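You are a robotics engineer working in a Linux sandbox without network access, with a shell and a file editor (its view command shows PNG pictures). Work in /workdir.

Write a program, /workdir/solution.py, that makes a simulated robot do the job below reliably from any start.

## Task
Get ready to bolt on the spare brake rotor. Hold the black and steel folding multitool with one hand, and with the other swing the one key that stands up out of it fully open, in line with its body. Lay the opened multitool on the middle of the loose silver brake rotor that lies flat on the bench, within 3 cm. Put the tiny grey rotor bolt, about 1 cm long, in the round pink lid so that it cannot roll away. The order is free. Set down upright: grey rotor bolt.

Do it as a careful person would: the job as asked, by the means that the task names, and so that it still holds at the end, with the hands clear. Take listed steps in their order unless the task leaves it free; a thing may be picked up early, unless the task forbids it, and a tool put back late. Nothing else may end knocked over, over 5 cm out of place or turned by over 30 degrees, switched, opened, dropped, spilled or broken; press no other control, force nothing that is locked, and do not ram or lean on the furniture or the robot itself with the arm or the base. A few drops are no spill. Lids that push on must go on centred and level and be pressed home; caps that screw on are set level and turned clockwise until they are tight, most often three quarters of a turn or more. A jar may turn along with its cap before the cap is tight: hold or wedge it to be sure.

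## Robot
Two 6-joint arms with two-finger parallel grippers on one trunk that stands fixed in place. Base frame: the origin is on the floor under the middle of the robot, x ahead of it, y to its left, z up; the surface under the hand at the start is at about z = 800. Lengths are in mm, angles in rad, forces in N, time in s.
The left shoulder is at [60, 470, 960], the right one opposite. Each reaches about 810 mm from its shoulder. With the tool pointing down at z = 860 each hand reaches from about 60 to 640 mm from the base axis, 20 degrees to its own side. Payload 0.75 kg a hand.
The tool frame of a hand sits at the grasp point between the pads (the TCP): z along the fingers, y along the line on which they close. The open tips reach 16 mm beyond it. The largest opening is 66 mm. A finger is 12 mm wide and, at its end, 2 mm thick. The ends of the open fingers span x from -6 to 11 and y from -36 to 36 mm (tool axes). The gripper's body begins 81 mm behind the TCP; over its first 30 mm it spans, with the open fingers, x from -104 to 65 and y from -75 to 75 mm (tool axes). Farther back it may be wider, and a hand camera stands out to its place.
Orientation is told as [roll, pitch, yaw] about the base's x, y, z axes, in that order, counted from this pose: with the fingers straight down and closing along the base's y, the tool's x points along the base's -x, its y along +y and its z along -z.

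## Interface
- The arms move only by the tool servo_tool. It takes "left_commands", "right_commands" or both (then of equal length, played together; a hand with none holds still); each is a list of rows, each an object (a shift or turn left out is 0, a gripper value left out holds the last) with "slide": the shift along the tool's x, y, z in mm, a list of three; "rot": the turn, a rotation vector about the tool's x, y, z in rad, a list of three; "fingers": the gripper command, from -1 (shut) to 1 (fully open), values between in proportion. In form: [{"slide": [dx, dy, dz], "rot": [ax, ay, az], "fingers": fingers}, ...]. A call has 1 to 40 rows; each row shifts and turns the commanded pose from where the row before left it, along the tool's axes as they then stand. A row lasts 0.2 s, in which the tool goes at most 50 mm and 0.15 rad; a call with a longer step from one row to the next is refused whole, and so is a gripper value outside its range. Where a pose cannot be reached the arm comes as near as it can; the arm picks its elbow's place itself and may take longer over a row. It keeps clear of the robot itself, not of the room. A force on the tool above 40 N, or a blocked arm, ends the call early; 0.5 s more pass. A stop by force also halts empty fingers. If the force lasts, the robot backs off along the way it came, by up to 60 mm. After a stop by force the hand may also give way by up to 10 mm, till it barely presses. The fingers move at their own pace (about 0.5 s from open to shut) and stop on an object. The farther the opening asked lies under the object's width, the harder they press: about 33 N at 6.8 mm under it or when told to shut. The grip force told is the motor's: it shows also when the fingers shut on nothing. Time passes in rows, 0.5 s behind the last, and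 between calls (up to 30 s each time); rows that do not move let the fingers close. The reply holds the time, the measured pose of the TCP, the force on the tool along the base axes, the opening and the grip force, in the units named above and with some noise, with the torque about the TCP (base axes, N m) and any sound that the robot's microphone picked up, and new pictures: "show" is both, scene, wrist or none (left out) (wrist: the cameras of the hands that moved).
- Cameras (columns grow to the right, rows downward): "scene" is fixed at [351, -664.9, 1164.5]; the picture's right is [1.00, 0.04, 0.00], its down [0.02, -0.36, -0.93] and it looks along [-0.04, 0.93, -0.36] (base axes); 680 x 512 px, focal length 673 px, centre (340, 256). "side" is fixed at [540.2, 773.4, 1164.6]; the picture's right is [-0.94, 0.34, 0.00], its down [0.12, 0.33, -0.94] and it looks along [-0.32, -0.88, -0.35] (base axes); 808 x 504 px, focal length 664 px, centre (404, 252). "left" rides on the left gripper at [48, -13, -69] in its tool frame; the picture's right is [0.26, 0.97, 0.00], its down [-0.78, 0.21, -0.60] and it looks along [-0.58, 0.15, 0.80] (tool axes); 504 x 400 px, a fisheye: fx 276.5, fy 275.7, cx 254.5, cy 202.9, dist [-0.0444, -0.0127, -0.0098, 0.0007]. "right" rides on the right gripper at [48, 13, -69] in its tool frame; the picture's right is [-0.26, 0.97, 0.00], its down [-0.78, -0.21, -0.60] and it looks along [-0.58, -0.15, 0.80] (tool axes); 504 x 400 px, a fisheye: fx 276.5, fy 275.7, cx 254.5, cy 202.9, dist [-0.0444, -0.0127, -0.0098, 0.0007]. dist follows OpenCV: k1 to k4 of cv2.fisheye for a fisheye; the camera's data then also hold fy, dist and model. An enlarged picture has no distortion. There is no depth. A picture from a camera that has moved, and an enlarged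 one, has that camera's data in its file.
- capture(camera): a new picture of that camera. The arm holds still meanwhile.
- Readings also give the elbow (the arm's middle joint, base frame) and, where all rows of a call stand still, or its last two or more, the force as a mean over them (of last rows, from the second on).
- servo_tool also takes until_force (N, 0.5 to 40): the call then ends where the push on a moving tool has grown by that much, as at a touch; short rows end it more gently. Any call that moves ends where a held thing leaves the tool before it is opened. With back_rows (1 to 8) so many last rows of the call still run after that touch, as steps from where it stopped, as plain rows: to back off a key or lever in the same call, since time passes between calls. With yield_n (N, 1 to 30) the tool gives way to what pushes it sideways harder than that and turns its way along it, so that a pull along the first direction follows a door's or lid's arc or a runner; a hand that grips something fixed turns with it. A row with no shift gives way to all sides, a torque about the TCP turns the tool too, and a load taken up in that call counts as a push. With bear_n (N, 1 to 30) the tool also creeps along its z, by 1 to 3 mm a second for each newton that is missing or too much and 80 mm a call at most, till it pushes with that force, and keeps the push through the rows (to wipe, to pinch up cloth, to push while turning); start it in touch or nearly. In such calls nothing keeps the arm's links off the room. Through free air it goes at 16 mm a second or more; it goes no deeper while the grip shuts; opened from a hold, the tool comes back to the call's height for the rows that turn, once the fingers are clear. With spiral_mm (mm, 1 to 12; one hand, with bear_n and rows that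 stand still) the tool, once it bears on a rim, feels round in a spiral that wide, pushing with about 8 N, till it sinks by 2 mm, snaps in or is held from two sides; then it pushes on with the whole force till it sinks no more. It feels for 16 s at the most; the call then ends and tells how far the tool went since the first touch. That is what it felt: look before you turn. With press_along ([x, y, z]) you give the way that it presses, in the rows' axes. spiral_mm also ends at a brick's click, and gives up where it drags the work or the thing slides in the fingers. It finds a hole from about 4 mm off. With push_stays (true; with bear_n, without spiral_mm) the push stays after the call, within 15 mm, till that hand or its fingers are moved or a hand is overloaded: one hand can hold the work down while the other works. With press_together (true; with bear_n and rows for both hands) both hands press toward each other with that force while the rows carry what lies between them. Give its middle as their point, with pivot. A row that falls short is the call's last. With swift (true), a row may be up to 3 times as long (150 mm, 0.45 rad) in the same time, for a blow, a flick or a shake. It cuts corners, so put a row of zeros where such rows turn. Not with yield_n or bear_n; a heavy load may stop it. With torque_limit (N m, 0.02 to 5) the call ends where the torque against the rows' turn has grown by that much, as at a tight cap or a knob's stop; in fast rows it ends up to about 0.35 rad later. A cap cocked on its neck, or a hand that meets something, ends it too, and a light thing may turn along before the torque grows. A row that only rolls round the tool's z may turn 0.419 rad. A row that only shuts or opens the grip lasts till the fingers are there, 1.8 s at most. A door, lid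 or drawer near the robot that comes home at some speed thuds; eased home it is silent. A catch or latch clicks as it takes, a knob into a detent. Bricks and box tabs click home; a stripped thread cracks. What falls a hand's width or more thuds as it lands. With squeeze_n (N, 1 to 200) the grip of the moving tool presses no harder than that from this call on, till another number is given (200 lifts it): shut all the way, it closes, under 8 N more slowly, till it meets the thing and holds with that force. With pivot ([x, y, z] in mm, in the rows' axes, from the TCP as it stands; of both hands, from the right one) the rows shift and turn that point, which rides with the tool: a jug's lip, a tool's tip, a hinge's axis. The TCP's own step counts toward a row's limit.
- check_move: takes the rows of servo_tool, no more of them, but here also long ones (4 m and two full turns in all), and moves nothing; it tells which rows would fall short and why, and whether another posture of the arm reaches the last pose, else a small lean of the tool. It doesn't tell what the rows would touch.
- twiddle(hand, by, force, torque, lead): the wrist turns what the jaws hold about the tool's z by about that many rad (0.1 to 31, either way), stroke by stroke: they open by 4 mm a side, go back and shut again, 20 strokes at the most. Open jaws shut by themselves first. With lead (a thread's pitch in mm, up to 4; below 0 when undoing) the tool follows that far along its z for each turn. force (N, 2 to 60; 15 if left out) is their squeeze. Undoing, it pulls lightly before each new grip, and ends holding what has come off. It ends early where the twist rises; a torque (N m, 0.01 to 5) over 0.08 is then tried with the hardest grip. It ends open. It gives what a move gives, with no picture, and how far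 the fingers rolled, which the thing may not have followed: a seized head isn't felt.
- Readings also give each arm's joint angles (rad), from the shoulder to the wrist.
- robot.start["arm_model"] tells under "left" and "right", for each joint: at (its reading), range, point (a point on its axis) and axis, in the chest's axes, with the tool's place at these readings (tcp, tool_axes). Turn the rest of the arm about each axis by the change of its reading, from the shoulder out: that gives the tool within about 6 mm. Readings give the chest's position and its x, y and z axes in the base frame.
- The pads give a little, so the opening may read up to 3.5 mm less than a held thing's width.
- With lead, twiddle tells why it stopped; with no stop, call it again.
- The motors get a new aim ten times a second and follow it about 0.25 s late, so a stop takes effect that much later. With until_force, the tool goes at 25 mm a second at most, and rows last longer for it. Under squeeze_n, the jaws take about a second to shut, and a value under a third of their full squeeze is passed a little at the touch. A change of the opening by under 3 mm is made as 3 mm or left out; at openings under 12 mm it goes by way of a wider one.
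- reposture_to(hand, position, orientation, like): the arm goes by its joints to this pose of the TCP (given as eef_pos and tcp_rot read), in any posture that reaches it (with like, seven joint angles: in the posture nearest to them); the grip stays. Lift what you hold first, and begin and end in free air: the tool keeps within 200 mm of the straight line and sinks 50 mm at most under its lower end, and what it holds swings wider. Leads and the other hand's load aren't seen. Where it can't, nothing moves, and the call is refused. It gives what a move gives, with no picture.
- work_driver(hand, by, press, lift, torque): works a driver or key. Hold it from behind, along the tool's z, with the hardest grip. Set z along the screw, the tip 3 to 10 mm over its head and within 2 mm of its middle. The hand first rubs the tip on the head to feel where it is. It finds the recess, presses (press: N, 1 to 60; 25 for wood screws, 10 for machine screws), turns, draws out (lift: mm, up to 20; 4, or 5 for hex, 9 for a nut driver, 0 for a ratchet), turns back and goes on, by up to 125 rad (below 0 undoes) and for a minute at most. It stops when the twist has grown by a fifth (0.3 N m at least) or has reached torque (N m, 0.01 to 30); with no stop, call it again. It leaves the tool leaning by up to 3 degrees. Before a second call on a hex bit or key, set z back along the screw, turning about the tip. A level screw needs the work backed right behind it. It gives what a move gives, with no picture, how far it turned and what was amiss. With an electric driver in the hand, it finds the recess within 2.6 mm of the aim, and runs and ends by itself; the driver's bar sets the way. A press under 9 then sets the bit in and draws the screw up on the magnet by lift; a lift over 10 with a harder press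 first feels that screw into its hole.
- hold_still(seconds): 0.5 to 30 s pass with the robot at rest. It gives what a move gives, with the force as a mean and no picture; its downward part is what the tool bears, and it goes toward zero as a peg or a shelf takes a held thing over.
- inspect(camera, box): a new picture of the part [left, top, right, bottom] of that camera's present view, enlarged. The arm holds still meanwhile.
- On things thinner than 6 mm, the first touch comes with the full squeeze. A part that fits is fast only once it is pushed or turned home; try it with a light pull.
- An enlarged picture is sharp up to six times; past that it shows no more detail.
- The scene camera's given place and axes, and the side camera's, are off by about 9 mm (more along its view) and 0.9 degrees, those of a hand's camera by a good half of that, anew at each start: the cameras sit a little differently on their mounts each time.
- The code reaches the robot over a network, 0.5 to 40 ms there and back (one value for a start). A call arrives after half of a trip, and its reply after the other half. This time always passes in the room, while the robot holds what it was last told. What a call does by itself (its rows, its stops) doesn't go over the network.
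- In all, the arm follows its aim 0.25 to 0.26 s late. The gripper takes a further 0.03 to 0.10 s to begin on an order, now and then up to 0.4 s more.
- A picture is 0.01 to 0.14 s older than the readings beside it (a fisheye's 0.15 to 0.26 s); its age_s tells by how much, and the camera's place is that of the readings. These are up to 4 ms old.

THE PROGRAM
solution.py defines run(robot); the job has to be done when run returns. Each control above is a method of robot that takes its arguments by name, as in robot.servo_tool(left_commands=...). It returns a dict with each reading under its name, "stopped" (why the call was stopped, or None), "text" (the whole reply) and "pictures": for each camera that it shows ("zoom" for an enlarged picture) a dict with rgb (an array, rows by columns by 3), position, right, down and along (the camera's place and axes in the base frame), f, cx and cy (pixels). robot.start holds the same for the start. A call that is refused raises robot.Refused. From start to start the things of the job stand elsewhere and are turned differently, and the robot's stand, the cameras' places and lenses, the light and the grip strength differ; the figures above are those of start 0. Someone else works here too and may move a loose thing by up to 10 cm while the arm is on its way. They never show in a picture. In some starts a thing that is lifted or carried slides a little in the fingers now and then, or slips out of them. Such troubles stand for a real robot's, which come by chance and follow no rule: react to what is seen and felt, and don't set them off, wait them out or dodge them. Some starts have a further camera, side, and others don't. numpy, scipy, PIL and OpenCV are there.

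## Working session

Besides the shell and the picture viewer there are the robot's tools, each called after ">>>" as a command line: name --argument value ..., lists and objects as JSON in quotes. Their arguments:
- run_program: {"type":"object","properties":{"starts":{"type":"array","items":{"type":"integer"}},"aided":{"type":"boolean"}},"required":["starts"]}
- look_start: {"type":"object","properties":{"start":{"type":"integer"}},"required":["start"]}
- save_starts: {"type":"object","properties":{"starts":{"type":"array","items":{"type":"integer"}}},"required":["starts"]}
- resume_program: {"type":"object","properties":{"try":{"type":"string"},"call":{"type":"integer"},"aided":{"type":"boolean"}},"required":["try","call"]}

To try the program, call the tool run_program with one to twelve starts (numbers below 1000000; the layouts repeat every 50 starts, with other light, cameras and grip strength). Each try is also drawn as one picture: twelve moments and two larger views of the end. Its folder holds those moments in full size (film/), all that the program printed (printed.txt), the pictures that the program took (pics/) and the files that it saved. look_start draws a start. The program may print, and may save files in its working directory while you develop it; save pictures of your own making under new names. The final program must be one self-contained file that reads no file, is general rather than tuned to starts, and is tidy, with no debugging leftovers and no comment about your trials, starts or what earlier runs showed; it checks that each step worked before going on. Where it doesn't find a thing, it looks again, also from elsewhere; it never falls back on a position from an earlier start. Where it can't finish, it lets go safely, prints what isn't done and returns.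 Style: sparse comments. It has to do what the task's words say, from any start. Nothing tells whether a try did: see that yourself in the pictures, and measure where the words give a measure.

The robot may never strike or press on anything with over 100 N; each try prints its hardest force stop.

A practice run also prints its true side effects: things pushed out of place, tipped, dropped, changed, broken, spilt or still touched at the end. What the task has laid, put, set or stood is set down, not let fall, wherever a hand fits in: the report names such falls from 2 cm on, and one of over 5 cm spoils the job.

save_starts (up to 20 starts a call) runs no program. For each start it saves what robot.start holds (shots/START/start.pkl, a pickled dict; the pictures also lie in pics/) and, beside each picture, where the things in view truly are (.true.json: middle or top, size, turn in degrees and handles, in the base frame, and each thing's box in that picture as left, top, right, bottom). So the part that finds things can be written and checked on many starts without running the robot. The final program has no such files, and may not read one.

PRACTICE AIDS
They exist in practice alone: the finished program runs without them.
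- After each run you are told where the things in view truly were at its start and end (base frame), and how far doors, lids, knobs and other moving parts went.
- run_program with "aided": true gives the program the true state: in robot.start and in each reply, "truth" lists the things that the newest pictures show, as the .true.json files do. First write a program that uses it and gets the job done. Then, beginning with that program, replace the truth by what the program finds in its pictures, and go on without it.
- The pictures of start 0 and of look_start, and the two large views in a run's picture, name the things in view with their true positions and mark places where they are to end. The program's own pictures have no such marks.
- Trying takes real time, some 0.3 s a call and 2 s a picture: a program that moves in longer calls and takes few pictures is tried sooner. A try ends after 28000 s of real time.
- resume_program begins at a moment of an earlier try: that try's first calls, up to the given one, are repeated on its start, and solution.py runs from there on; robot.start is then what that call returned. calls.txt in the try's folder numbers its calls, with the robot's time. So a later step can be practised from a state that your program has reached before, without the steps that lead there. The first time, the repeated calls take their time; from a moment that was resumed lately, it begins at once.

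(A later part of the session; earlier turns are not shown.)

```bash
            raise Trouble(f"the fingers did not get the {thing.name}")
        arm.load, arm.held = thing, Pose(held.p * [1, 0, 1], held.R)

    def check_hold(self, arm):
        """Sees how the load now sits in the fingers."""
        thing, pose = arm.load, arm.hand @ arm.held
        view = arm.look(pose.p, thing.radius + 8)
        pose, share = fit(view, thing.parts, pose, [2, 2, 2, .1, .1, .1], 2.5 * view.scale(pose.p), arm.fingers(),
                          self.bench.floor(thing, pose.p)[0])
        if arm.width < 3:
            raise Trouble(f"the {thing.name} slipped out")
        if share > 0.45:
            arm.held = arm.hand.inverse() @ pose

    def carry(self, arm, goal):
        """Takes the load, low over the bench and round what stands there, to above the hand's goal."""
        def raised(hand):
            return hand.moved((BENCH + 21 - (hand @ arm.held)(arm.load.corners)[:, 2].min()) * UP)

        def route(aside):
            hands = arm.path(start, end, 20)
            way = np.cross(UP, end.p - start.p) / max(apart(end.p, start.p), 1)
            return [raised(hand.moved(aside * np.sin(np.pi * (k + 1) / len(hands)) * way)) for k, hand in enumerate(hands)]

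        def cost(hands):
            return max(self.bench.cost(arm, hand, arm.width, [arm.load], (hand @ arm.held)(arm.load.corners[::9]))
                       for hand in hands)

        start, end = raised(arm.hand), raised(goal)
        if norm(start.p - arm.hand.p) > 6:
            arm.go(start, 6, within=4)
        arm.follow(min((route(aside) for aside in (0, 40, -40, 80, -80, 120, -120)), key=lambda r: max(cost(r), 0.7)))
        self.check_hold(arm)

    def put_down(self, arm, goal):
        arm.touch_down(goal)
        self.release(arm)

    def release(self, arm):
        if arm.load:
            self.bench.known[arm.load] = arm.hand @ arm.held
        arm.load = None
        arm.grip(*(arm.width + np.array([4, 8, 16, 16])))

    def recover(self):
        """Sets down whatever is held and gets both hands clear."""
        for arm in (self.right, self.left):
            for step in (self.lower_load, self.release, Arm.park):
                try:
                    step(arm)
                except Trouble:
                    pass

    def lower_load(self, arm):
        if arm.load and arm.width > 3:
            pose = arm.hand @ arm.held
            height = pose(arm.load.corners)[:, 2].min() - self.bench.floor(arm.load, pose.p)[1]
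            if height > 2:
                arm.touch_down(arm.hand.moved(-height * UP))

    # ------------------------------------------------------------ the bolt

    def bolt_rests(self, arm, held):
        """Hand poses that stand the bolt in the lid, as (cost, pose)."""
        lid, axis = self.bench.known[LID].p, held.R[:, 2]
        upright = np.arctan2(-axis[0], -axis[2])
        tilt = np.clip(upright, rad(-37), rad(45))
        roll = turn([np.clip(np.arcsin(axis[1]), -0.25, 0.25), 0, 0])
        point = lid - 22 * heading(arm.azimuth(lid)) + (2 + BOLT_FOOT) * UP
        for aside in rad(np.arange(-150, 151, 15)):
            axes = hand_axes(arm.azimuth(lid) + aside, tilt) @ roll.T
            hand = Pose(point - axes @ held.p, axes)
            yield max(self.bench.cost(arm, hand, 26, [BOLT]), abs(upright - tilt) / rad(10)) + 0.05 * abs(aside), hand

    def plan_bolt(self, arm, bolt):
        """The grip's yaw and tilt: one from which the bolt can be stood up, if there is one."""
        if bolt.tilt < rad(40):
            yaws, tilts = arm.azimuth(bolt.p) + rad(np.arange(-90, 91, 15)), rad([25, 30, 35, 40, 45, 15, 5])
        else:
            yaws, tilts = bearing(bolt.R[:, 2]) + np.array([0, np.pi]), rad([45, 38, 31, 20, 10, 0, -10, -20, -30, -36])
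        plans = []
        for yaw in yaws:
            for tilt in tilts:
                grip = bolt_grip(bolt, yaw, tilt)
                cost = max(self.bench.cost(arm, backed(grip, d), 26, [BOLT]) for d in (0, 40))
                plans.append((cost + 0.1 * abs(wrap(yaw - arm.azimuth(bolt.p))), yaw, tilt, grip))
        plans.sort(key=lambda plan: plan[0])
        if plans[0][0] > 1.2:
            raise Trouble("there is no way to take the bolt")
        rated = [(max(cost, min(c for c, _ in self.bolt_rests(arm, grip.inverse() @ bolt))), yaw, tilt)
                 for cost, yaw, tilt, grip in plans[:20] if cost < 1.2]
        best = min(rated, key=lambda plan: plan[0])
        return best[1:] if best[0] < 1 else plans[0][1:3]

    def bolt_step(self):
        arm, bench = self.use(self.right), self.bench
        lid = bench.find(arm, LID)
        bolt = bench.find(arm, BOLT)
        if bolt.tilt < rad(25) and apart(bolt.p, lid.p) < 55:
            return True
        yaw, tilt = self.plan_bolt(arm, bolt)
        arm.travel(backed(bolt_grip(bolt, yaw, tilt), 90), 26)
        bolt = bench.follow_up(arm, BOLT, 20)
        yaw, tilt = self.plan_bolt(arm, bolt)
        bolt = self.close_in(arm, BOLT, lambda pose: bolt_grip(pose, yaw, tilt), 26, (50, 20, 4))
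        self.take(arm, BOLT, bolt, 5, 12)
        for _ in range(2):
            self.carry(arm, self.bolt_goal(arm, tilt))
            bench.follow_up(arm, LID, 110)
        self.put_down(arm, self.bolt_goal(arm, tilt))

    def bolt_goal(self, arm, tilt):
        """Upright in the lid; failing that, lying there with its head to the arm, so that the next grip can stand it."""
        cost, hand = min(self.bolt_rests(arm, arm.held), key=lambda rest: rest[0])
        if cost < 1.2:
            return hand
        lid = self.bench.known[LID].p
        hands = [Pose(lid + 6.5 * UP, hand_axes(yaw, tilt)) @ Pose(-arm.held.p) for yaw in rad(np.arange(0, 360, 10))]
        return min(hands, key=lambda hand: 5 * max(self.bench.cost(arm, hand, 26, [BOLT]), 0.8)
                   + (hand @ arm.held).R[:, 2] @ heading(arm.azimuth(lid)))

    # ------------------------------------------------------------ the multitool

    def work_cost(self, body):
        """How well both hands can work on a multitool that lies there."""
        outline = body(block((-38, 0, 40, 80), (-22, 22), (-7,)))
        cost = self.bench.cost(self.left, body_grip(body), 56, [MULTITOOL], outline)
        for angle in (rad(70), np.pi) if cost < 1.5 else ():
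            cost = max(cost, self.bench.cost(self.right, key_grip(body, angle), 22, [MULTITOOL]))
        return cost

    def work_place(self, body):
        places = [flat([x, y, BENCH + 7], yaw) for x in np.arange(300, 541, 20) for y in np.arange(-160, 241, 20)
                  for yaw in rad([-130, -110, -90, -70, -50])]
        return min(places, key=lambda place: max(self.work_cost(place), 0.15) + apart(place.p, body.p) / 1000
                   + 0.1 * abs(wrap(place.yaw - body.yaw)))

    def plan_shift(self, body, goal):
        """The arm and grip that bring the body to goal, turned as near to it as they can."""
        plans = []
        for arm in (self.left, self.right):
            for end, along in ((0, -12), (np.pi, 4)):
                for aside in rad([0, 10, -10, 20, -20, 28, -28]):
                    for tilt in rad([40, 47, 25, 5]):
                        grip = (along, end + aside, tilt)
                        cost = self.bench.cost(arm, body_grip(body, *grip), 58, [MULTITOOL]) + abs(aside)
                        for short in (0, 0.25, 0.5, 0.75) if cost < 1.7 else ():
                            place = flat(goal.p, goal.yaw + short * wrap(body.yaw - goal.yaw))
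                            there = self.bench.cost(arm, body_grip(place, *grip), 58, [MULTITOOL])
                            plans.append((max(cost, there) + 0.3 * abs(wrap(place.yaw - goal.yaw)), arm, grip, place))
        if not plans:
            raise Trouble("the multitool is out of reach")
        return min(plans, key=lambda plan: plan[0])[1:]

    def take_body(self, arm, *grip):
        body = self.close_in(arm, MULTITOOL, lambda pose: body_grip(pose, *grip), 58, (110, 45, 15))
        self.take(arm, MULTITOOL, body, 34, 50)

    def shift(self, body):
        """Moves the multitool to where both hands reach it."""
        arm, grip, place = self.plan_shift(body, self.work_place(body))
        self.take_body(self.use(arm), *grip)
        self.carry(arm, place @ arm.held.inverse())
        self.put_down(arm, self.level_goal(arm, place))

    def level_goal(self, arm, place):
        """The hand's pose that lays the body at place, leaning no more than the housing allows."""
        hand = place @ arm.held.inverse()
        if hand(HOUSING)[:, 2].min() < BENCH + 12:
            hand = flat(place.p, place.yaw - (arm.hand @ arm.held).yaw) @ Pose(R=arm.hand.R) @ Pose(-arm.held.p)
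        return hand.moved(max(0, place.p[2] - 7 - (hand @ arm.held)(MULTITOOL.corners)[:, 2].min()) * UP)

    def see_key(self):
        arm, bench = self.right, self.bench
        arm.travel(arm.facing(bench.known[MULTITOOL](HINGE), 110, 0.55))
        body = bench.follow_up(arm, MULTITOOL, 20)
        bench.key = key_angle(arm.look(body(HINGE), 62), body)[0]
        return bench.key

    def stroke(self, start, end):
        """Pinches the key and takes it along its arc, pushing as hard as its hinge asks."""
        arm = self.right
        body = self.close_in(arm, MULTITOOL, lambda pose: key_grip(pose, start), 22, (60, 25))
        arm.grip(12, 6, 0, 0)
        if arm.width < 1.5:
            raise Trouble("the fingers did not get the key")
        force, angle = 6.0, start
        for _ in range(20):
            last, angle = angle, min(angle + rad(10), end)
            way = body.R @ key_way(angle + np.pi / 2)
            arm.follow([key_grip(body, a) for a in np.linspace(last, angle, 4)[1:]], push=force * way)
            behind = (key_grip(body, angle).p - arm.hand.p) @ way
            force = np.clip(force + 0.4 * behind, 0, 24)
            if last == end:
                break
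            if behind > 7:
                angle = last
        arm.follow([arm.hand], push=0 * UP)
        arm.grip(12, 22, 22)

    def swing_key(self):
        self.left.follow([self.left.hand] * 3, push=-12 * UP)
        for _ in range(5):
            angle = self.see_key()
            if angle > KEY_OPEN:
                break
            self.stroke(angle, rad(135) if angle < rad(110) else rad(186))
        self.right.park()
        self.left.follow([self.left.hand], push=0 * UP)
        self.check_hold(self.left)

    def rotor_place(self, arm):
        rotor = self.bench.known[ROTOR].p
        places = [flat(rotor + 9 * UP, arm.azimuth(rotor) + aside) @ Pose([-6, 0, 0]) for aside in rad(np.arange(-90, 91, 10))]
        return min(places, key=lambda place: 0.1 * abs(wrap(place.yaw - (arm.hand @ arm.held).yaw)) + max(0.3, self.bench.cost(
            arm, place @ arm.held.inverse(), 58, [MULTITOOL, ROTOR], place(HINGE + [[KEY_LENGTH, 0, -2]]))))

    def multitool_step(self):
        bench, left = self.bench, self.left
        near_left = MULTITOOL in bench.known and bench.known[MULTITOOL].p[1] > -20
        arm = self.use(left if near_left else self.right)
        body = bench.find(arm, MULTITOOL)
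        opened = bench.key > KEY_OPEN - rad(4)
        if opened and ROTOR in bench.known and apart(body.p, bench.known[ROTOR].p) < 60:
            rotor = bench.spot(arm, ROTOR, bench.known[ROTOR].p, 35)
            if rotor and apart(body.p, rotor.p) < 20:
                return True
        if (bench.cost(left, body_grip(body), 58, [MULTITOOL, ROTOR]) if opened else self.work_cost(body)) > 0.8:
            return self.shift(body)
        self.use(self.right)
        bench.find(self.use(left), ROTOR)
        self.take_body(left)
        if not opened:
            self.swing_key()
        for _ in range(2):
            self.carry(left, self.rotor_place(left) @ left.held.inverse())
            bench.spot(left, ROTOR, bench.known[ROTOR].p, 110)
        self.put_down(left, self.level_goal(left, self.rotor_place(left)))

    # ------------------------------------------------------------ all together

    def persist(self, step):
        """Repeats the step till it sees its goal met. Returns the rounds that it had to act, or the last trouble."""
        trouble = Trouble("it did not come out as it should")
        for rounds in range(9):
            try:
                if step():
                    return rounds
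            except Trouble as error:
                trouble = error
                self.recover()
        return trouble

    def run(self):
        steps = {"the bolt upright in the lid": self.bolt_step, "the opened multitool on the rotor": self.multitool_step}
        for _ in range(3):
            results = {goal: self.persist(step) for goal, step in steps.items()}
            if not any(isinstance(result, int) and result for result in results.values()):
                break
        self.recover()
        for goal, result in results.items():
            if isinstance(result, Trouble):
                print(f"Not done: {goal}, because {result}.")


def run(robot):
    Job(robot).run()
E
cat > src/z_spy.py <<'E'


# ---- development only
import pickle, time, traceback
np.set_printoptions(precision=1, suppress=True, linewidth=220)
TRUTH = {}
SPY = {'n': 0, 'last': None, 'views': [], 'fits': []}
NAMES = {'bolt': 'spare bolt', 'multitool': 'folding multitool', 'pink lid': 'pink tub lid', 'brake rotor': 'slotted brake rotor'}
def log(*a):
    print(*a, file=open('log.txt', 'a'))
class Spy:
    def __init__(s, robot):
        s.r = robot; s.start = robot.start; s.Refused = robot.Refused; s.note(robot.start)
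    def note(s, r):
        for t in r.get('truth') or []:
            TRUTH[t['name']] = t
        if 'left_eef_pos' in r: SPY['last'] = r
    def __getattr__(s, k):
        f = getattr(s.r, k)
        def g(**kw):
            r = f(**kw); SPY['n'] += 1
            s.note(r)
            extra = [l for l in r['text'].split('\n') if l and not l.startswith(('left_', 'right_', 'chest', 'time_s', 'left joints', 'right joints', 'truth', 'stops so far'))]
            if k not in ('inspect', 'capture') and extra: log('      TEXT', str(extra)[:600])
            return r
        return g
def hook(owner, name):
    old = getattr(owner, name) if owner else globals()[name]
    def deco(f):
        def new(*a, **k): return f(old, *a, **k)
        if owner: setattr(owner, name, new)
        else: globals()[name] = new
    return deco
def tr(name):
    t = TRUTH.get(NAMES.get(name, name))
    if not t: return ''
    return f"true {t['centre']} yaw {t['yaw']} tilt {t['tilt']}" + (f" key {TRUTH['star key']['now']}" if name == 'multitool' and 'star key' in TRUTH else '')
@hook(Arm, 'send')
def _(old, self, aims, opening=None):
    try: old(self, aims, opening)
    finally:
        r = SPY['last']; g = getattr(self, 'goal', None)
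        log(f"    #{SPY['n']} {self.name[0]} t{r['time_s']:.0f} n{len(aims)} at", self.hand.p, 'err', (self.hand.p - g.p) @ g.R if g else '', 'F', np.round(r[self.name + '_contact_force']).astype(int), 'w', self.width)
@hook(Arm, 'follow')
def _(old, self, hands, *a, **k):
    self.goal = hands[-1]
    if k.get('push') is not None and norm(k['push']): log('    push', round(norm(k['push']), 1))
    return old(self, hands, *a, **k)
@hook(Arm, 'look')
def _(old, self, *a):
    v = old(self, *a)
    v.id = len(SPY['views'])
    SPY['views'].append(dict(n=SPY['n'], arm=self.name, jpg=cv2.imencode('.jpg', v.rgb, [1, 97])[1], cam=(v.camera.p, v.camera.R), f=v.f, centre=v.centre, dist=v.dist, hand=(self.hand.p, self.hand.R), w=self.width, truth={k: TRUTH.get(k) for k in [*NAMES.values(), 'star key']}, fits=[], keys=[], searches=[]))
    return v
def nm(parts): return ([t.name for t in (LID, ROTOR, MULTITOOL, BOLT) if t.parts is parts] + ['fingers'])[0]
@hook(None, 'fit')
def _(old, view, parts, pose, freedom, slack, hidden=(), ground=WOOD):
    p, s = old(view, parts, pose, freedom, slack, hidden, ground)
    if hasattr(view, 'id'):
        SPY['views'][view.id]['fits'].append((nm(parts), (pose.p, pose.R), (p.p, p.R), s, ground))
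        log(f"   fit v{view.id} {nm(parts)} {s:.2f} by", p.p - pose.p, 'to', p.p, f'yaw {np.degrees(p.yaw):.0f} tilt {np.degrees(p.tilt):.1f}')
    return p, s
@hook(None, 'search')
def _(old, view, parts, rests, centre, radius, *a, **k):
    t = time.process_time(); f = old(view, parts, rests, centre, radius, *a, **k)
    if hasattr(view, 'id'):
        SPY['views'][view.id]['searches'].append((nm(parts), centre, radius))
        log(f'   search v{view.id} {nm(parts)} r{radius} {time.process_time() - t:.1f}s', [round(float(s), 2) for s, _ in f])
    return f
@hook(None, 'key_angle')
def _(old, view, body, *a):
    r = old(view, body, *a); SPY['views'][view.id]['keys'].append(((body.p, body.R), r))
    log(f'   key v{view.id} {np.degrees(r[0]):.0f} clarity {r[1]:.2f} body yaw {np.degrees(body.yaw):.0f}', tr('multitool'))
    if CHEAT and 'star key' in TRUTH: return rad(TRUTH['star key']['now']), float(abs(wrap(body.yaw - rad(TRUTH['folding multitool']['yaw']))) < 1)
    return r
@hook(Bench, 'spot')
def _(old, self, arm, thing, *a):
    p = old(self, arm, thing, *a)
    log('  SPOT', arm.name, thing.name, (p.p, round(np.degrees(p.yaw)), round(np.degrees(p.tilt))) if p else None, tr(thing.name), 'skew', np.degrees(turn_of(arm.skew)), round(arm.rise, 1))
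    return p
def traced(owner, name):
    @hook(owner, name)
    def _(old, self, *a, **k):
        log(name.upper(), f"#{SPY['n']} t{SPY['last']['time_s']:.0f}", *[getattr(x, 'name', x.p if isinstance(x, Pose) else round(x, 2) if isinstance(x, float) else '') for x in a])
        try: r = old(self, *a, **k)
        except Trouble as e:
            if name.endswith('_step'): log('TROUBLE', e)
            raise
        if name.startswith('plan') or name.endswith('_step'): log(' ->', name, [getattr(x, 'name', (x.p, round(np.degrees(x.yaw))) if isinstance(x, Pose) else np.round(x, 2)) for x in r] if isinstance(r, (tuple, list)) else r)
        return r
for n in 'bolt_step multitool_step plan_bolt plan_shift take carry put_down recover shift stroke swing_key'.split(): traced(Job, n)
for n in 'find align'.split(): traced(Bench, n)
@hook(Job, 'check_hold')
def _(old, self, arm):
    old(self, arm); p = arm.hand @ arm.held
    log('  HELD', arm.held.p, 'at', p.p, round(np.degrees(p.yaw)), round(np.degrees(p.tilt), 1), tr(arm.load.name))
CHEAT = False
@hook(None, 'run')
def _(old, robot):
    try: old(Spy(robot))
    except Exception: log(traceback.format_exc()); raise
    finally: pickle.dump(SPY['views'], open('views.pkl', 'wb'))
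E
echo "CHEAT = True" > src/cheat.py
./build.sh a_geom b_view c_arm d_job z_spy cheat && python3 - <<'E'
from devlib import *
load('a_geom','b_view','c_arm','d_job')
from _dev import *
import time
class R: pass
for s in (0,8,39,14):
    r=R();r.start=start(s);t=time.time();J=Job(r);T=truth(s)
    print(s,round(time.time()-t,1),{k.name:v.p for k,v in J.bench.known.items()})
    t=time.time();print(' bolt',np.degrees(J.plan_bolt(J.right,J.bench.known[BOLT])),time.time()-t)
    body=flat(T['folding multitool']['centre'],-np.pi/2)
    t=time.time();p=J.work_place(body);print(' work',J.work_cost(body),p.p,np.degrees(p.yaw),J.work_cost(p),time.time()-t)
    t=time.time();a,g,q=J.plan_shift(body,p);print(' shift',a.name,g,a.strain(body_grip(body,*g)),q.p,time.time()-t)
E
```

```text
0 2.4 {'pink lid': array([327.93, -17.94, 800.  ]), 'brake rotor': array([393.25, 271.5 , 800.  ]), 'multitool': array([504.09, -91.38, 807.  ]), 'bolt': array([ 347.94, -215.74,  808.6 ])}
 bolt [41.45  5.  ] 0.11421084403991699
 work 1.2301336530531866 [480.   0. 807.] -90.0 0.24128014143985377 0.5505514144897461
 shift right (4, np.float64(3.316125578789226), np.float64(0.8203047484373349)) 0.01712128363180422 [480.   0. 807.] 0.04937887191772461
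8 2.5 {'pink lid': array([ 364.73, -151.86,  800.  ]), 'brake rotor': array([465.5 , 161.25, 800.  ]), 'multitool': array([599.89,  71.49, 807.  ]), 'bolt': array([ 516.76, -215.74,  808.6 ])}
 bolt [29.1  5. ] 0.10294580459594727
 work 2.1279210481670687 [480.   0. 807.] -90.0 0.2394568980680885 0.5586438179016113
 shift left (-12, np.float64(0.3490658503988659), np.float64(0.8203047484373349)) 0.20735966707360212 [480.   0. 807.] 0.02915501594543457
39 2.4 {'pink lid': array([361.69, -38.38, 800.  ]), 'brake rotor': array([465.5 , 241.75, 800.  ]), 'multitool': array([ 604.31, -168.73,  807.  ]), 'bolt': array([ 514.46, -155.3 ,  808.6 ])}
 bolt [34.69 15.  ] 0.10239696502685547
 work 2.9797461418977442 [500.   0. 807.] -90.0 0.4705663918277066 0.4949486255645752
 shift right (4, np.float64(2.652900463031381), np.float64(0.6981317007977318)) 0 [500.   0. 807.] 0.033746957778930664
14 2.3 {'pink lid': array([402.88, -68.38, 800.  ]), 'brake rotor': array([524.75, 157.  , 800.  ]), 'multitool': array([588.84, -33.15, 807.  ]), 'bolt': array([ 362.22, -241.24,  808.6 ])}
 bolt [37.12  5.  ] 0.10655474662780762
 work 1.7487666083179971 [400.  40. 807.] -90.0 0.2457141652899123 0.4928412437438965
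 shift right (4, np.float64(3.141592653589793), np.float64(0.6981317007977318)) 1.2242634152175063 [400.  40. 807.] 0.029103755950927734
```

```bash
cd /workdir && wc -l src/*.py solution.py && cat build.sh && cat src/a_geom.py src/b_view.py
```

```text
    70 src/a_geom.py
   287 src/b_view.py
   220 src/c_arm.py
     1 src/cheat.py
   446 src/d_job.py
    21 src/e1.py
    23 src/e2.py
    27 src/e3.py
    21 src/e4.py
    26 src/e5.py
    24 src/e6.py
    12 src/e7.py
    96 src/e8.py
    22 src/e9.py
    85 src/x_arm.py
    44 src/x_base.py
    18 src/x_kin.py
   102 src/z_spy.py
  1126 solution.py
  2671 total
#!/bin/bash
cd /workdir/src; cat $(for n in "$@"; do echo $n.py; done) > ../solution.py; python3 -m py_compile ../solution.py
import cv2
import numpy as np
from scipy.spatial.transform import Rotation

BENCH = 800.0
UP = np.array([0.0, 0.0, 1.0])
TOOL_DOWN = np.diag([-1.0, 1.0, -1.0])
rad = np.radians
norm = np.linalg.norm


def turn(vector):
    return cv2.Rodrigues(np.asarray(vector, float))[0]


def turn_of(matrix):
    return Rotation.from_matrix(matrix).as_rotvec()


def unit(vector):
    return np.asarray(vector, float) / norm(vector)


def wrap(angle):
    return (angle + np.pi) % (2 * np.pi) - np.pi


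def heading(angle):
    return np.array([np.cos(angle), np.sin(angle), 0.0])


def bearing(vector):
    return np.arctan2(vector[1], vector[0])


class Pose:
    def __init__(self, p=(0, 0, 0), R=np.eye(3)):
        self.p, self.R = np.array(p, float), np.array(R, float)

    def __call__(self, points):
        return np.asarray(points, float) @ self.R.T + self.p

    def __matmul__(self, other):
        return Pose(self(other.p), self.R @ other.R)

    def inverse(self):
        return Pose(-self.R.T @ self.p, self.R.T)

    def moved(self, shift):
        return Pose(self.p + shift, self.R)

    @property
    def yaw(self):
        return bearing(self.R[:, 0])

    @property
    def tilt(self):
        return np.arccos(np.clip(self.R[2, 2], -1, 1))


def on_bench(point):
    return np.array([point[0], point[1], BENCH])


def apart(a, b):
    return norm(np.subtract(a, b)[..., :2], axis=-1)


def flat(p, yaw=0.0):
    return Pose(p, turn(UP * yaw))


# ---------------------------------------------------------------- pictures

class View:
    """A picture with its camera."""

    def __init__(self, data, camera=None):
        self.rgb = data["rgb"]
        self.h, self.w = self.rgb.shape[:2]
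        self.camera = camera or Pose(data["position"], np.transpose([data["right"], data["down"], data["along"]]))
        self.f = np.array([data["f"], data.get("fy", data["f"])], float)
        self.centre = np.array([data["cx"], data["cy"]], float) - 0.5
        self.dist = data["dist"] if data.get("model") == "fisheye" else None
        r, g, b = np.moveaxis(np.log(self.rgb.astype(np.float32) + 8), -1, 0)
        self.tones = np.dstack([(r + g + b) / 3, b - r, r + b - 2 * g])  # light, grey, pink
        self.smooth = cv2.GaussianBlur(self.tones, (0, 0), 0.8)

    @property
    def eye(self):
        return self.camera.p

    def project(self, points):
        c = (np.asarray(points, float) - self.eye) @ self.camera.R
        if self.dist is None:
            return self.centre + self.f * c[..., :2] / np.maximum(c[..., 2:], 1.0)
        r = np.maximum(norm(c[..., :2], axis=-1, keepdims=True), 1e-9)
        angle = np.minimum(np.arctan2(r, c[..., 2:]), 1.3)
        bent = angle * (1 + sum(k * angle ** (2 * i + 2) for i, k in enumerate(self.dist)))
        return self.centre + self.f * c[..., :2] * bent / r

    def ray(self, pixel):
        d = (np.asarray(pixel, float) - self.centre) / self.f
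        if self.dist is not None:
            d = cv2.fisheye.undistortPoints(d.reshape(1, 1, 2), np.eye(3), np.array(self.dist, float)).ravel()
        return self.camera.R @ unit(np.append(d, 1.0))

    def inside(self, pixels, margin=2):
        u, v = pixels[..., 0], pixels[..., 1]
        ok = (u > margin) & (v > margin) & (u < self.w - 1 - margin) & (v < self.h - 1 - margin)
        if self.dist is not None:
            ok &= norm((pixels - self.centre) / self.f, axis=-1) < 0.9
        return ok

    def scale(self, point):
        """Pixels for a millimetre at that point."""
        d = np.asarray(point, float) - self.eye
        return self.f[0] / (norm(d) if self.dist is not None else max(d @ self.camera.R[:, 2], 1.0))


def sample(image, pixels, mode=cv2.INTER_LINEAR):
    pixels = np.asarray(pixels, np.float32)
    grid = pixels.reshape(len(pixels), -1, 2)
    out = cv2.remap(image, grid, None, mode, borderMode=cv2.BORDER_REPLICATE)
    return out.reshape(pixels.shape[:-1] + image.shape[2:])


# ---------------------------------------------------------------- shapes, as lists of convex parts

WOOD, BLACK, STEEL, GREY, PINK, HIDDEN = range(6)
TONES = np.array([[0, 0, 0], [-0.8, 0.55, 0.1], [0.3, 0.45, 0.05], [0, 0.55, 0.1], [-0.2, 0.15, 1.1], [0, 0, 0]],
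                 np.float32)
TONE_WEIGHT = np.array([1.0, 2.5, 1.5], np.float32)


def ring(centre, axis, radius, n=20):
    axis = unit(axis)
    u = unit(np.cross(axis, UP if abs(axis[2]) < 0.9 else [1.0, 0, 0]))
    a = np.linspace(0, 2 * np.pi, n, endpoint=False)[:, None]
    return np.asarray(centre, float) + radius * (np.cos(a) * u + np.sin(a) * np.cross(axis, u))


def rod(a, b, radius, n=20):
    axis = np.subtract(b, a)
    return np.vstack([ring(a, axis, radius, n), ring(b, axis, radius, n)])


def block(xs, ys, zs):
    return np.array([[x, y, z] for x in xs for y in ys for z in zs], float)


# The multitool's frame: x toward the hinge of the standing key, z up, origin in the middle of the body.
HINGE = np.array([31.0, 8.1, 0.0])
KEY_LENGTH = 50.0


def key_way(angle):
    return np.array([-np.cos(angle), 0.0, np.sin(angle)])


def key_part(angle):
    return rod(HINGE + 6 * key_way(angle), HINGE + KEY_LENGTH * key_way(angle), 2.2, 10), STEEL


def multitool_parts(angle=None):
    parts = []
    for side in (-1, 1):
        ys = (side * 16.6, side * 19.5)
        parts += [(block((x, x + 13.5), ys, (-5.8, 5.8)), BLACK) for x in np.arange(-27, 27, 13.5)]
        for x in (-31, 31):
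            parts.append((rod([x, ys[0], 0], [x, ys[1], 0], 7.0), BLACK))
            parts.append((rod([x, ys[1], 0], [x, side * 20.9, 0], 4.2), STEEL))
    for slot, radius in enumerate((1.65, 2.2, 2.25, 2.75, None, 1.35)):
        y, x = 5.4 * slot - 13.5, -31 if slot % 2 else 31
        parts.append((rod([x, y - 2.3, 0], [x, y + 2.3, 0], 5.9), STEEL))
        parts.append((rod([-x, y - 2.5, 0], [-x, y + 2.5, 0], 4.0), BLACK))
        if radius:
            ends = np.sign(x) * np.linspace(25, -18, 4)
            parts += [(rod([a, y, 0], [b, y, 0], radius, 8), STEEL) for a, b in zip(ends, ends[1:])]
    return parts + ([] if angle is None else [key_part(angle)])


BOLT_FOOT = 8.6
BOLT_HEAD = ((-1.4, 3.6), (-0.8, 4.3), (0.0, 4.5), (1.0, 4.2), (1.8, 3.5), (2.3, 2.6))


class Thing:
    """rests: how it may lie on the bench. cell: the grain of a search. freedom: the error that a search leaves.
    bulk: what the hands keep off, as rings of (middle, inner radius, outer radius, height)."""

    def __init__(self, name, parts, rests, cell, freedom, bulk):
        self.name, self.parts, self.rests, self.cell, self.freedom, self.bulk = name, parts, rests, cell, freedom, bulk
        self.corners = np.vstack([points for points, _ in parts])
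        self.radius = norm(self.corners, axis=1).max()


LID = Thing("pink lid", [(rod(0 * UP, 12 * UP, 97.5, 72), PINK)], [Pose()], 3.0, [20, 20, 12, .08, .08, .001],
            [(0 * UP, 86, 98, 12)])
ROTOR = Thing("brake rotor", [(rod(0 * UP, 2 * UP, 80, 72), GREY), (ring(2.0 * UP, UP, 64, 48), WOOD),
                              (ring(2.1 * UP, UP, 25), GREY), (ring(2.2 * UP, UP, 17), WOOD)],
              [Pose()], 2.5, [20, 20, 12, .08, .08, .001], [(0 * UP, 0, 80, 2)])
MULTITOOL = Thing("multitool", multitool_parts(), [flat(7 * UP, yaw) for yaw in rad(np.arange(0, 180, 10))], 1.3,
                  [6, 6, 6, .05, .05, .1], [([x, 0, 0], 0, 26, 14) for x in (-20, 20)] + [(HINGE, 0, 20, 55)])
BOLT = Thing("bolt", [(rod(-BOLT_FOOT * UP, -UP, 2.3), GREY),
                      (np.vstack([ring(z * UP, UP, r, 24) for z, r in BOLT_HEAD]), GREY), (ring(2.4 * UP, UP, 1.8, 12), BLACK)],
             [Pose(BOLT_FOOT * UP)] + [flat(4.5 * UP, yaw) @ Pose(R=turn([0, rad(75), 0])) for yaw in rad(np.arange(0, 360, 30))],
             0.6, [3, 3, 3, .1, .1, .4], [(0 * UP, 0, 15, 16)])


def finger_parts(width, start, end, stuff):
    """A stretch of both fingers in the hand's frame, whose origin lies midway between their ends."""
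    finger = np.vstack([block((-4.85 - 0.364 * d, 4.85 + 0.171 * d), (0.102 * d, 1.7 + 0.514 * d), (-d,)) for d in (start, end)])
    return [((finger + [0, width / 2 - 0.2, 0]) * [1, side, 1], stuff) for side in (-1, 1)]


def placed(parts, pose):
    return [(pose(points), stuff) for points, stuff in parts]


def paint(parts, eye, project, shape):
    """Index of the nearest part at each pixel (-1: none), and each part's outline."""
    index = np.full(shape, -1, np.int16)
    hulls = {}
    for i in np.argsort([-norm(points.mean(0) - eye) for points, _ in parts]):
        pixels = np.clip(project(parts[i][0]), -3000, 3000)
        hulls[i] = cv2.convexHull(pixels.astype(np.float32), returnPoints=False).ravel()
        cv2.fillConvexPoly(index, np.round(pixels[hulls[i]] * 8).astype(np.int32), int(i), shift=3)
    return index, hulls


def edges(view, parts, ground=WOOD, spacing=3.0):
    """Visible borders between unlike stuffs: points in space, outward normals in the picture, tone steps."""
    index, hulls = paint(parts, view.eye, view.project, (view.h, view.w))
    stuffs = np.array([stuff for _, stuff in parts] + [ground])
    points, ahead, owner = [], [], []
    for i, hull in hulls.items():
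        loop = parts[i][0][np.append(hull, hull[0])]
        run = np.append(0, np.cumsum(norm(np.diff(view.project(loop), axis=0), axis=1)))
        if stuffs[i] == HIDDEN or not spacing < run[-1] < 20000:
            continue
        at = np.arange(spacing / 2, run[-1], spacing)
        points.append(np.stack([np.interp(at, run, c) for c in loop.T], -1))
        ahead.append(np.stack([np.interp(at + 0.2, run, c) for c in loop.T], -1))
        owner.append(np.full(len(at), i))
    if not points:
        return np.zeros((0, 3)), np.zeros((0, 2)), np.zeros((0, 3))
    points, owner = np.vstack(points), np.concatenate(owner)
    pixels = view.project(points)
    along = view.project(np.vstack(ahead)) - pixels
    normals = along[:, ::-1] * [1, -1] / np.maximum(norm(along, axis=1, keepdims=True), 1e-9)
    inner = sample(index, pixels - normals, cv2.INTER_NEAREST)
    outer = stuffs[sample(index, pixels + 2.5 * normals, cv2.INTER_NEAREST)]
    keep = view.inside(pixels, 4) & (inner == owner) & (outer != stuffs[owner]) & (outer != HIDDEN)
    return points[keep], normals[keep], (TONES[outer] - TONES[stuffs[owner]])[keep]


def match_edges(view, points, normals, steps, reach):
    """Offset of the best fitting tone step along each normal, and its strength (1: as expected)."""
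    offsets = np.arange(-reach - 2, reach + 3)
    profile = sample(view.smooth, view.project(points)[:, None] + offsets[:, None] * normals[:, None])
    weights = steps * TONE_WEIGHT ** 2
    profile = np.einsum("nkc,nc->nk", profile, weights / np.sum(weights * steps, 1, keepdims=True))
    rise = profile[:, 2:] - profile[:, :-2]
    favour = np.exp(-0.5 * (offsets[2:-2] / (0.8 * reach)) ** 2)
    best = np.argmax(np.minimum(rise[:, 1:-1], 0.8) * favour + 0.01 * rise[:, 1:-1], 1) + 1
    a, b, c = (rise[np.arange(len(best)), best + k] for k in (-1, 0, 1))
    fine = np.clip(0.5 * (c - a) / np.maximum(2 * b - a - c, 1e-3), -1, 1)
    return offsets[best + 1] + fine, 2 * b


def fit(view, parts, pose, freedom, slack, hidden=(), ground=WOOD):
    """Moves the shape onto the picture's edges. freedom: expected error of x, y, z and of three turns;
    slack: that error in pixels. Returns the pose and the share of its edges that were found."""
    first, freedom, share = pose, np.array(freedom, float), 0.0
    for reach in np.geomspace(np.clip(slack, 4, 30), 1.8, 7).round().astype(int):
        points, normals, steps = edges(view, placed(parts, pose) + list(hidden), ground)
        if len(points) < 12:
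            return pose, 0.0
        offset, strength = match_edges(view, points, normals, steps, reach)
        arm, pixels = points - pose.p, view.project(points)
        moves = [*np.eye(3), *(np.cross(axis, arm) for axis in np.eye(3))]
        slope = np.stack([np.sum((view.project(points + 0.01 * m) - pixels) * normals, 1) for m in moves], 1) * 100
        gone = np.append(pose.p - first.p, turn_of(pose.R @ first.R.T))
        step = np.zeros(6)
        for spread in (reach, reach / 2, reach / 3, reach / 4):
            miss = offset - slope @ step
            weight = np.clip(strength, 0, 1) / (1 + (miss / max(spread, 0.7)) ** 2) ** 2 / max(reach, 3)
            step = np.linalg.solve(slope.T @ (slope * weight[:, None]) + np.diag(freedom ** -2.0),
                                   slope.T @ (offset * weight) - gone / freedom ** 2)
        pose = Pose(pose.p + step[:3], turn(step[3:]) @ pose.R)
        share = np.mean((np.abs(offset - slope @ step) < 1.5) & (strength > 0.3))
    return pose, share


def search(view, parts, rests, centre, radius, cell, hidden=(), count=1, ground=WOOD):
    """Likely poses of a shape within radius of centre, as (score, pose). rests: the ways in which it may lie."""
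    shapes = [placed(parts, rest.moved(centre)) for rest in rests]
    level = np.vstack([points for points, _ in shapes[0]])[:, 2].mean()

    def from_above(points):
        return (view.eye + (points - view.eye) * (level - view.eye[2]) / (points[:, 2:] - view.eye[2]) - centre)[:, :2] / cell

    outlines = [from_above(np.vstack([points for points, _ in shape])) for shape in shapes]
    rim = np.ceil(np.abs(np.vstack(outlines)).max(0)).astype(int) + 5
    span = rim + int(radius / cell)
    xs, ys = np.meshgrid(*(centre[k] + cell * np.arange(-span[k], span[k] + 1) for k in (0, 1)))
    pixels = view.project(np.dstack([xs, ys, np.full(xs.shape, level)]))
    seen = view.inside(pixels)
    if hidden:
        seen &= sample(paint(hidden, view.eye, view.project, (view.h, view.w))[0], pixels, cv2.INTER_NEAREST) < 0
    if seen.sum() < 50:
        return []
    image = sample(cv2.GaussianBlur(view.tones, (0, 0), max(0.3, 0.3 * cell * view.scale(centre))), pixels)
    image = np.where(seen[..., None], image - np.median(image[seen], 0), 0).astype(np.float32)
    image = cv2.GaussianBlur(image * TONE_WEIGHT, (0, 0), 1.0)
    tones = TONES[[stuff for _, stuff in parts] + [ground]] * TONE_WEIGHT
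    scores = []
    for shape, outline in zip(shapes, outlines):
        low, high = np.floor(outline.min(0)).astype(int) - 4, np.ceil(outline.max(0)).astype(int) + 4
        index, _ = paint(shape, view.eye, lambda points: from_above(points) - low, (high - low + 1)[::-1])
        pattern = cv2.GaussianBlur(tones[index], (0, 0), 1.0)
        (left, top), (right, bottom) = rim + low, 2 * span - rim + high + 1
        area = image[top:bottom, left:right]
        gain = cv2.matchTemplate(area, pattern, cv2.TM_CCOEFF) / np.sum((pattern - pattern.mean((0, 1))) ** 2)
        scores.append(np.clip(gain / 0.7, 0, 1) * cv2.matchTemplate(area, pattern, cv2.TM_CCOEFF_NORMED))
    best, turned = np.max(scores, 0), np.argmax(scores, 0)
    found = []
    for _ in range(count):
        row, column = np.unravel_index(np.argmax(best), best.shape)
        shift = cell * (np.array([column, row]) - int(radius / cell))
        found.append((best[row, column], rests[turned[row, column]].moved(centre + np.append(shift, 0))))
        cv2.circle(best, (int(column), int(row)), int(rim.min()), 0, -1)
    return found


def levelled(pose):
    """The correction of the world that lays this pose flat on the bench."""
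    lean = turn(np.cross(pose.R[:, 2], UP))
    return Pose(on_bench(pose.p) - lean @ pose.p, lean)


def key_angle(view, body):
    """How far the key is open, and how clearly its two flanks show."""
    angles = rad(np.arange(45, 188, 1.0))
    ways = np.array([key_way(angle) for angle in angles])[:, None]
    along = np.append(np.arange(12, KEY_LENGTH, 2.0), KEY_LENGTH + np.arange(3, 10, 2.0))
    axis = body(HINGE + along[:, None] * ways)
    across = np.cross(ways @ body.R.T, axis - view.eye)
    across /= norm(across, axis=-1, keepdims=True)
    offsets = np.arange(-3.6, 3.7, 0.4)
    pixels = view.project(axis[:, :, None] + offsets[:, None] * across[:, :, None])
    profile = sample(view.smooth, pixels) * TONE_WEIGHT
    steps = norm(profile[:, :, 2:] - profile[:, :, :-2], axis=-1) * view.inside(pixels[:, :, 1:-1])
    flanks = np.minimum(np.minimum(steps[..., 1:6].max(-1), steps[..., -6:-1].max(-1)), 0.4) / 0.4
    score = flanks[:, along < KEY_LENGTH].mean(1) - 0.4 * flanks[:, along > KEY_LENGTH].mean(1)
    score = np.convolve(score, [0.25, 0.5, 0.25], "same")
    return angles[np.argmax(score)], score.max()
```

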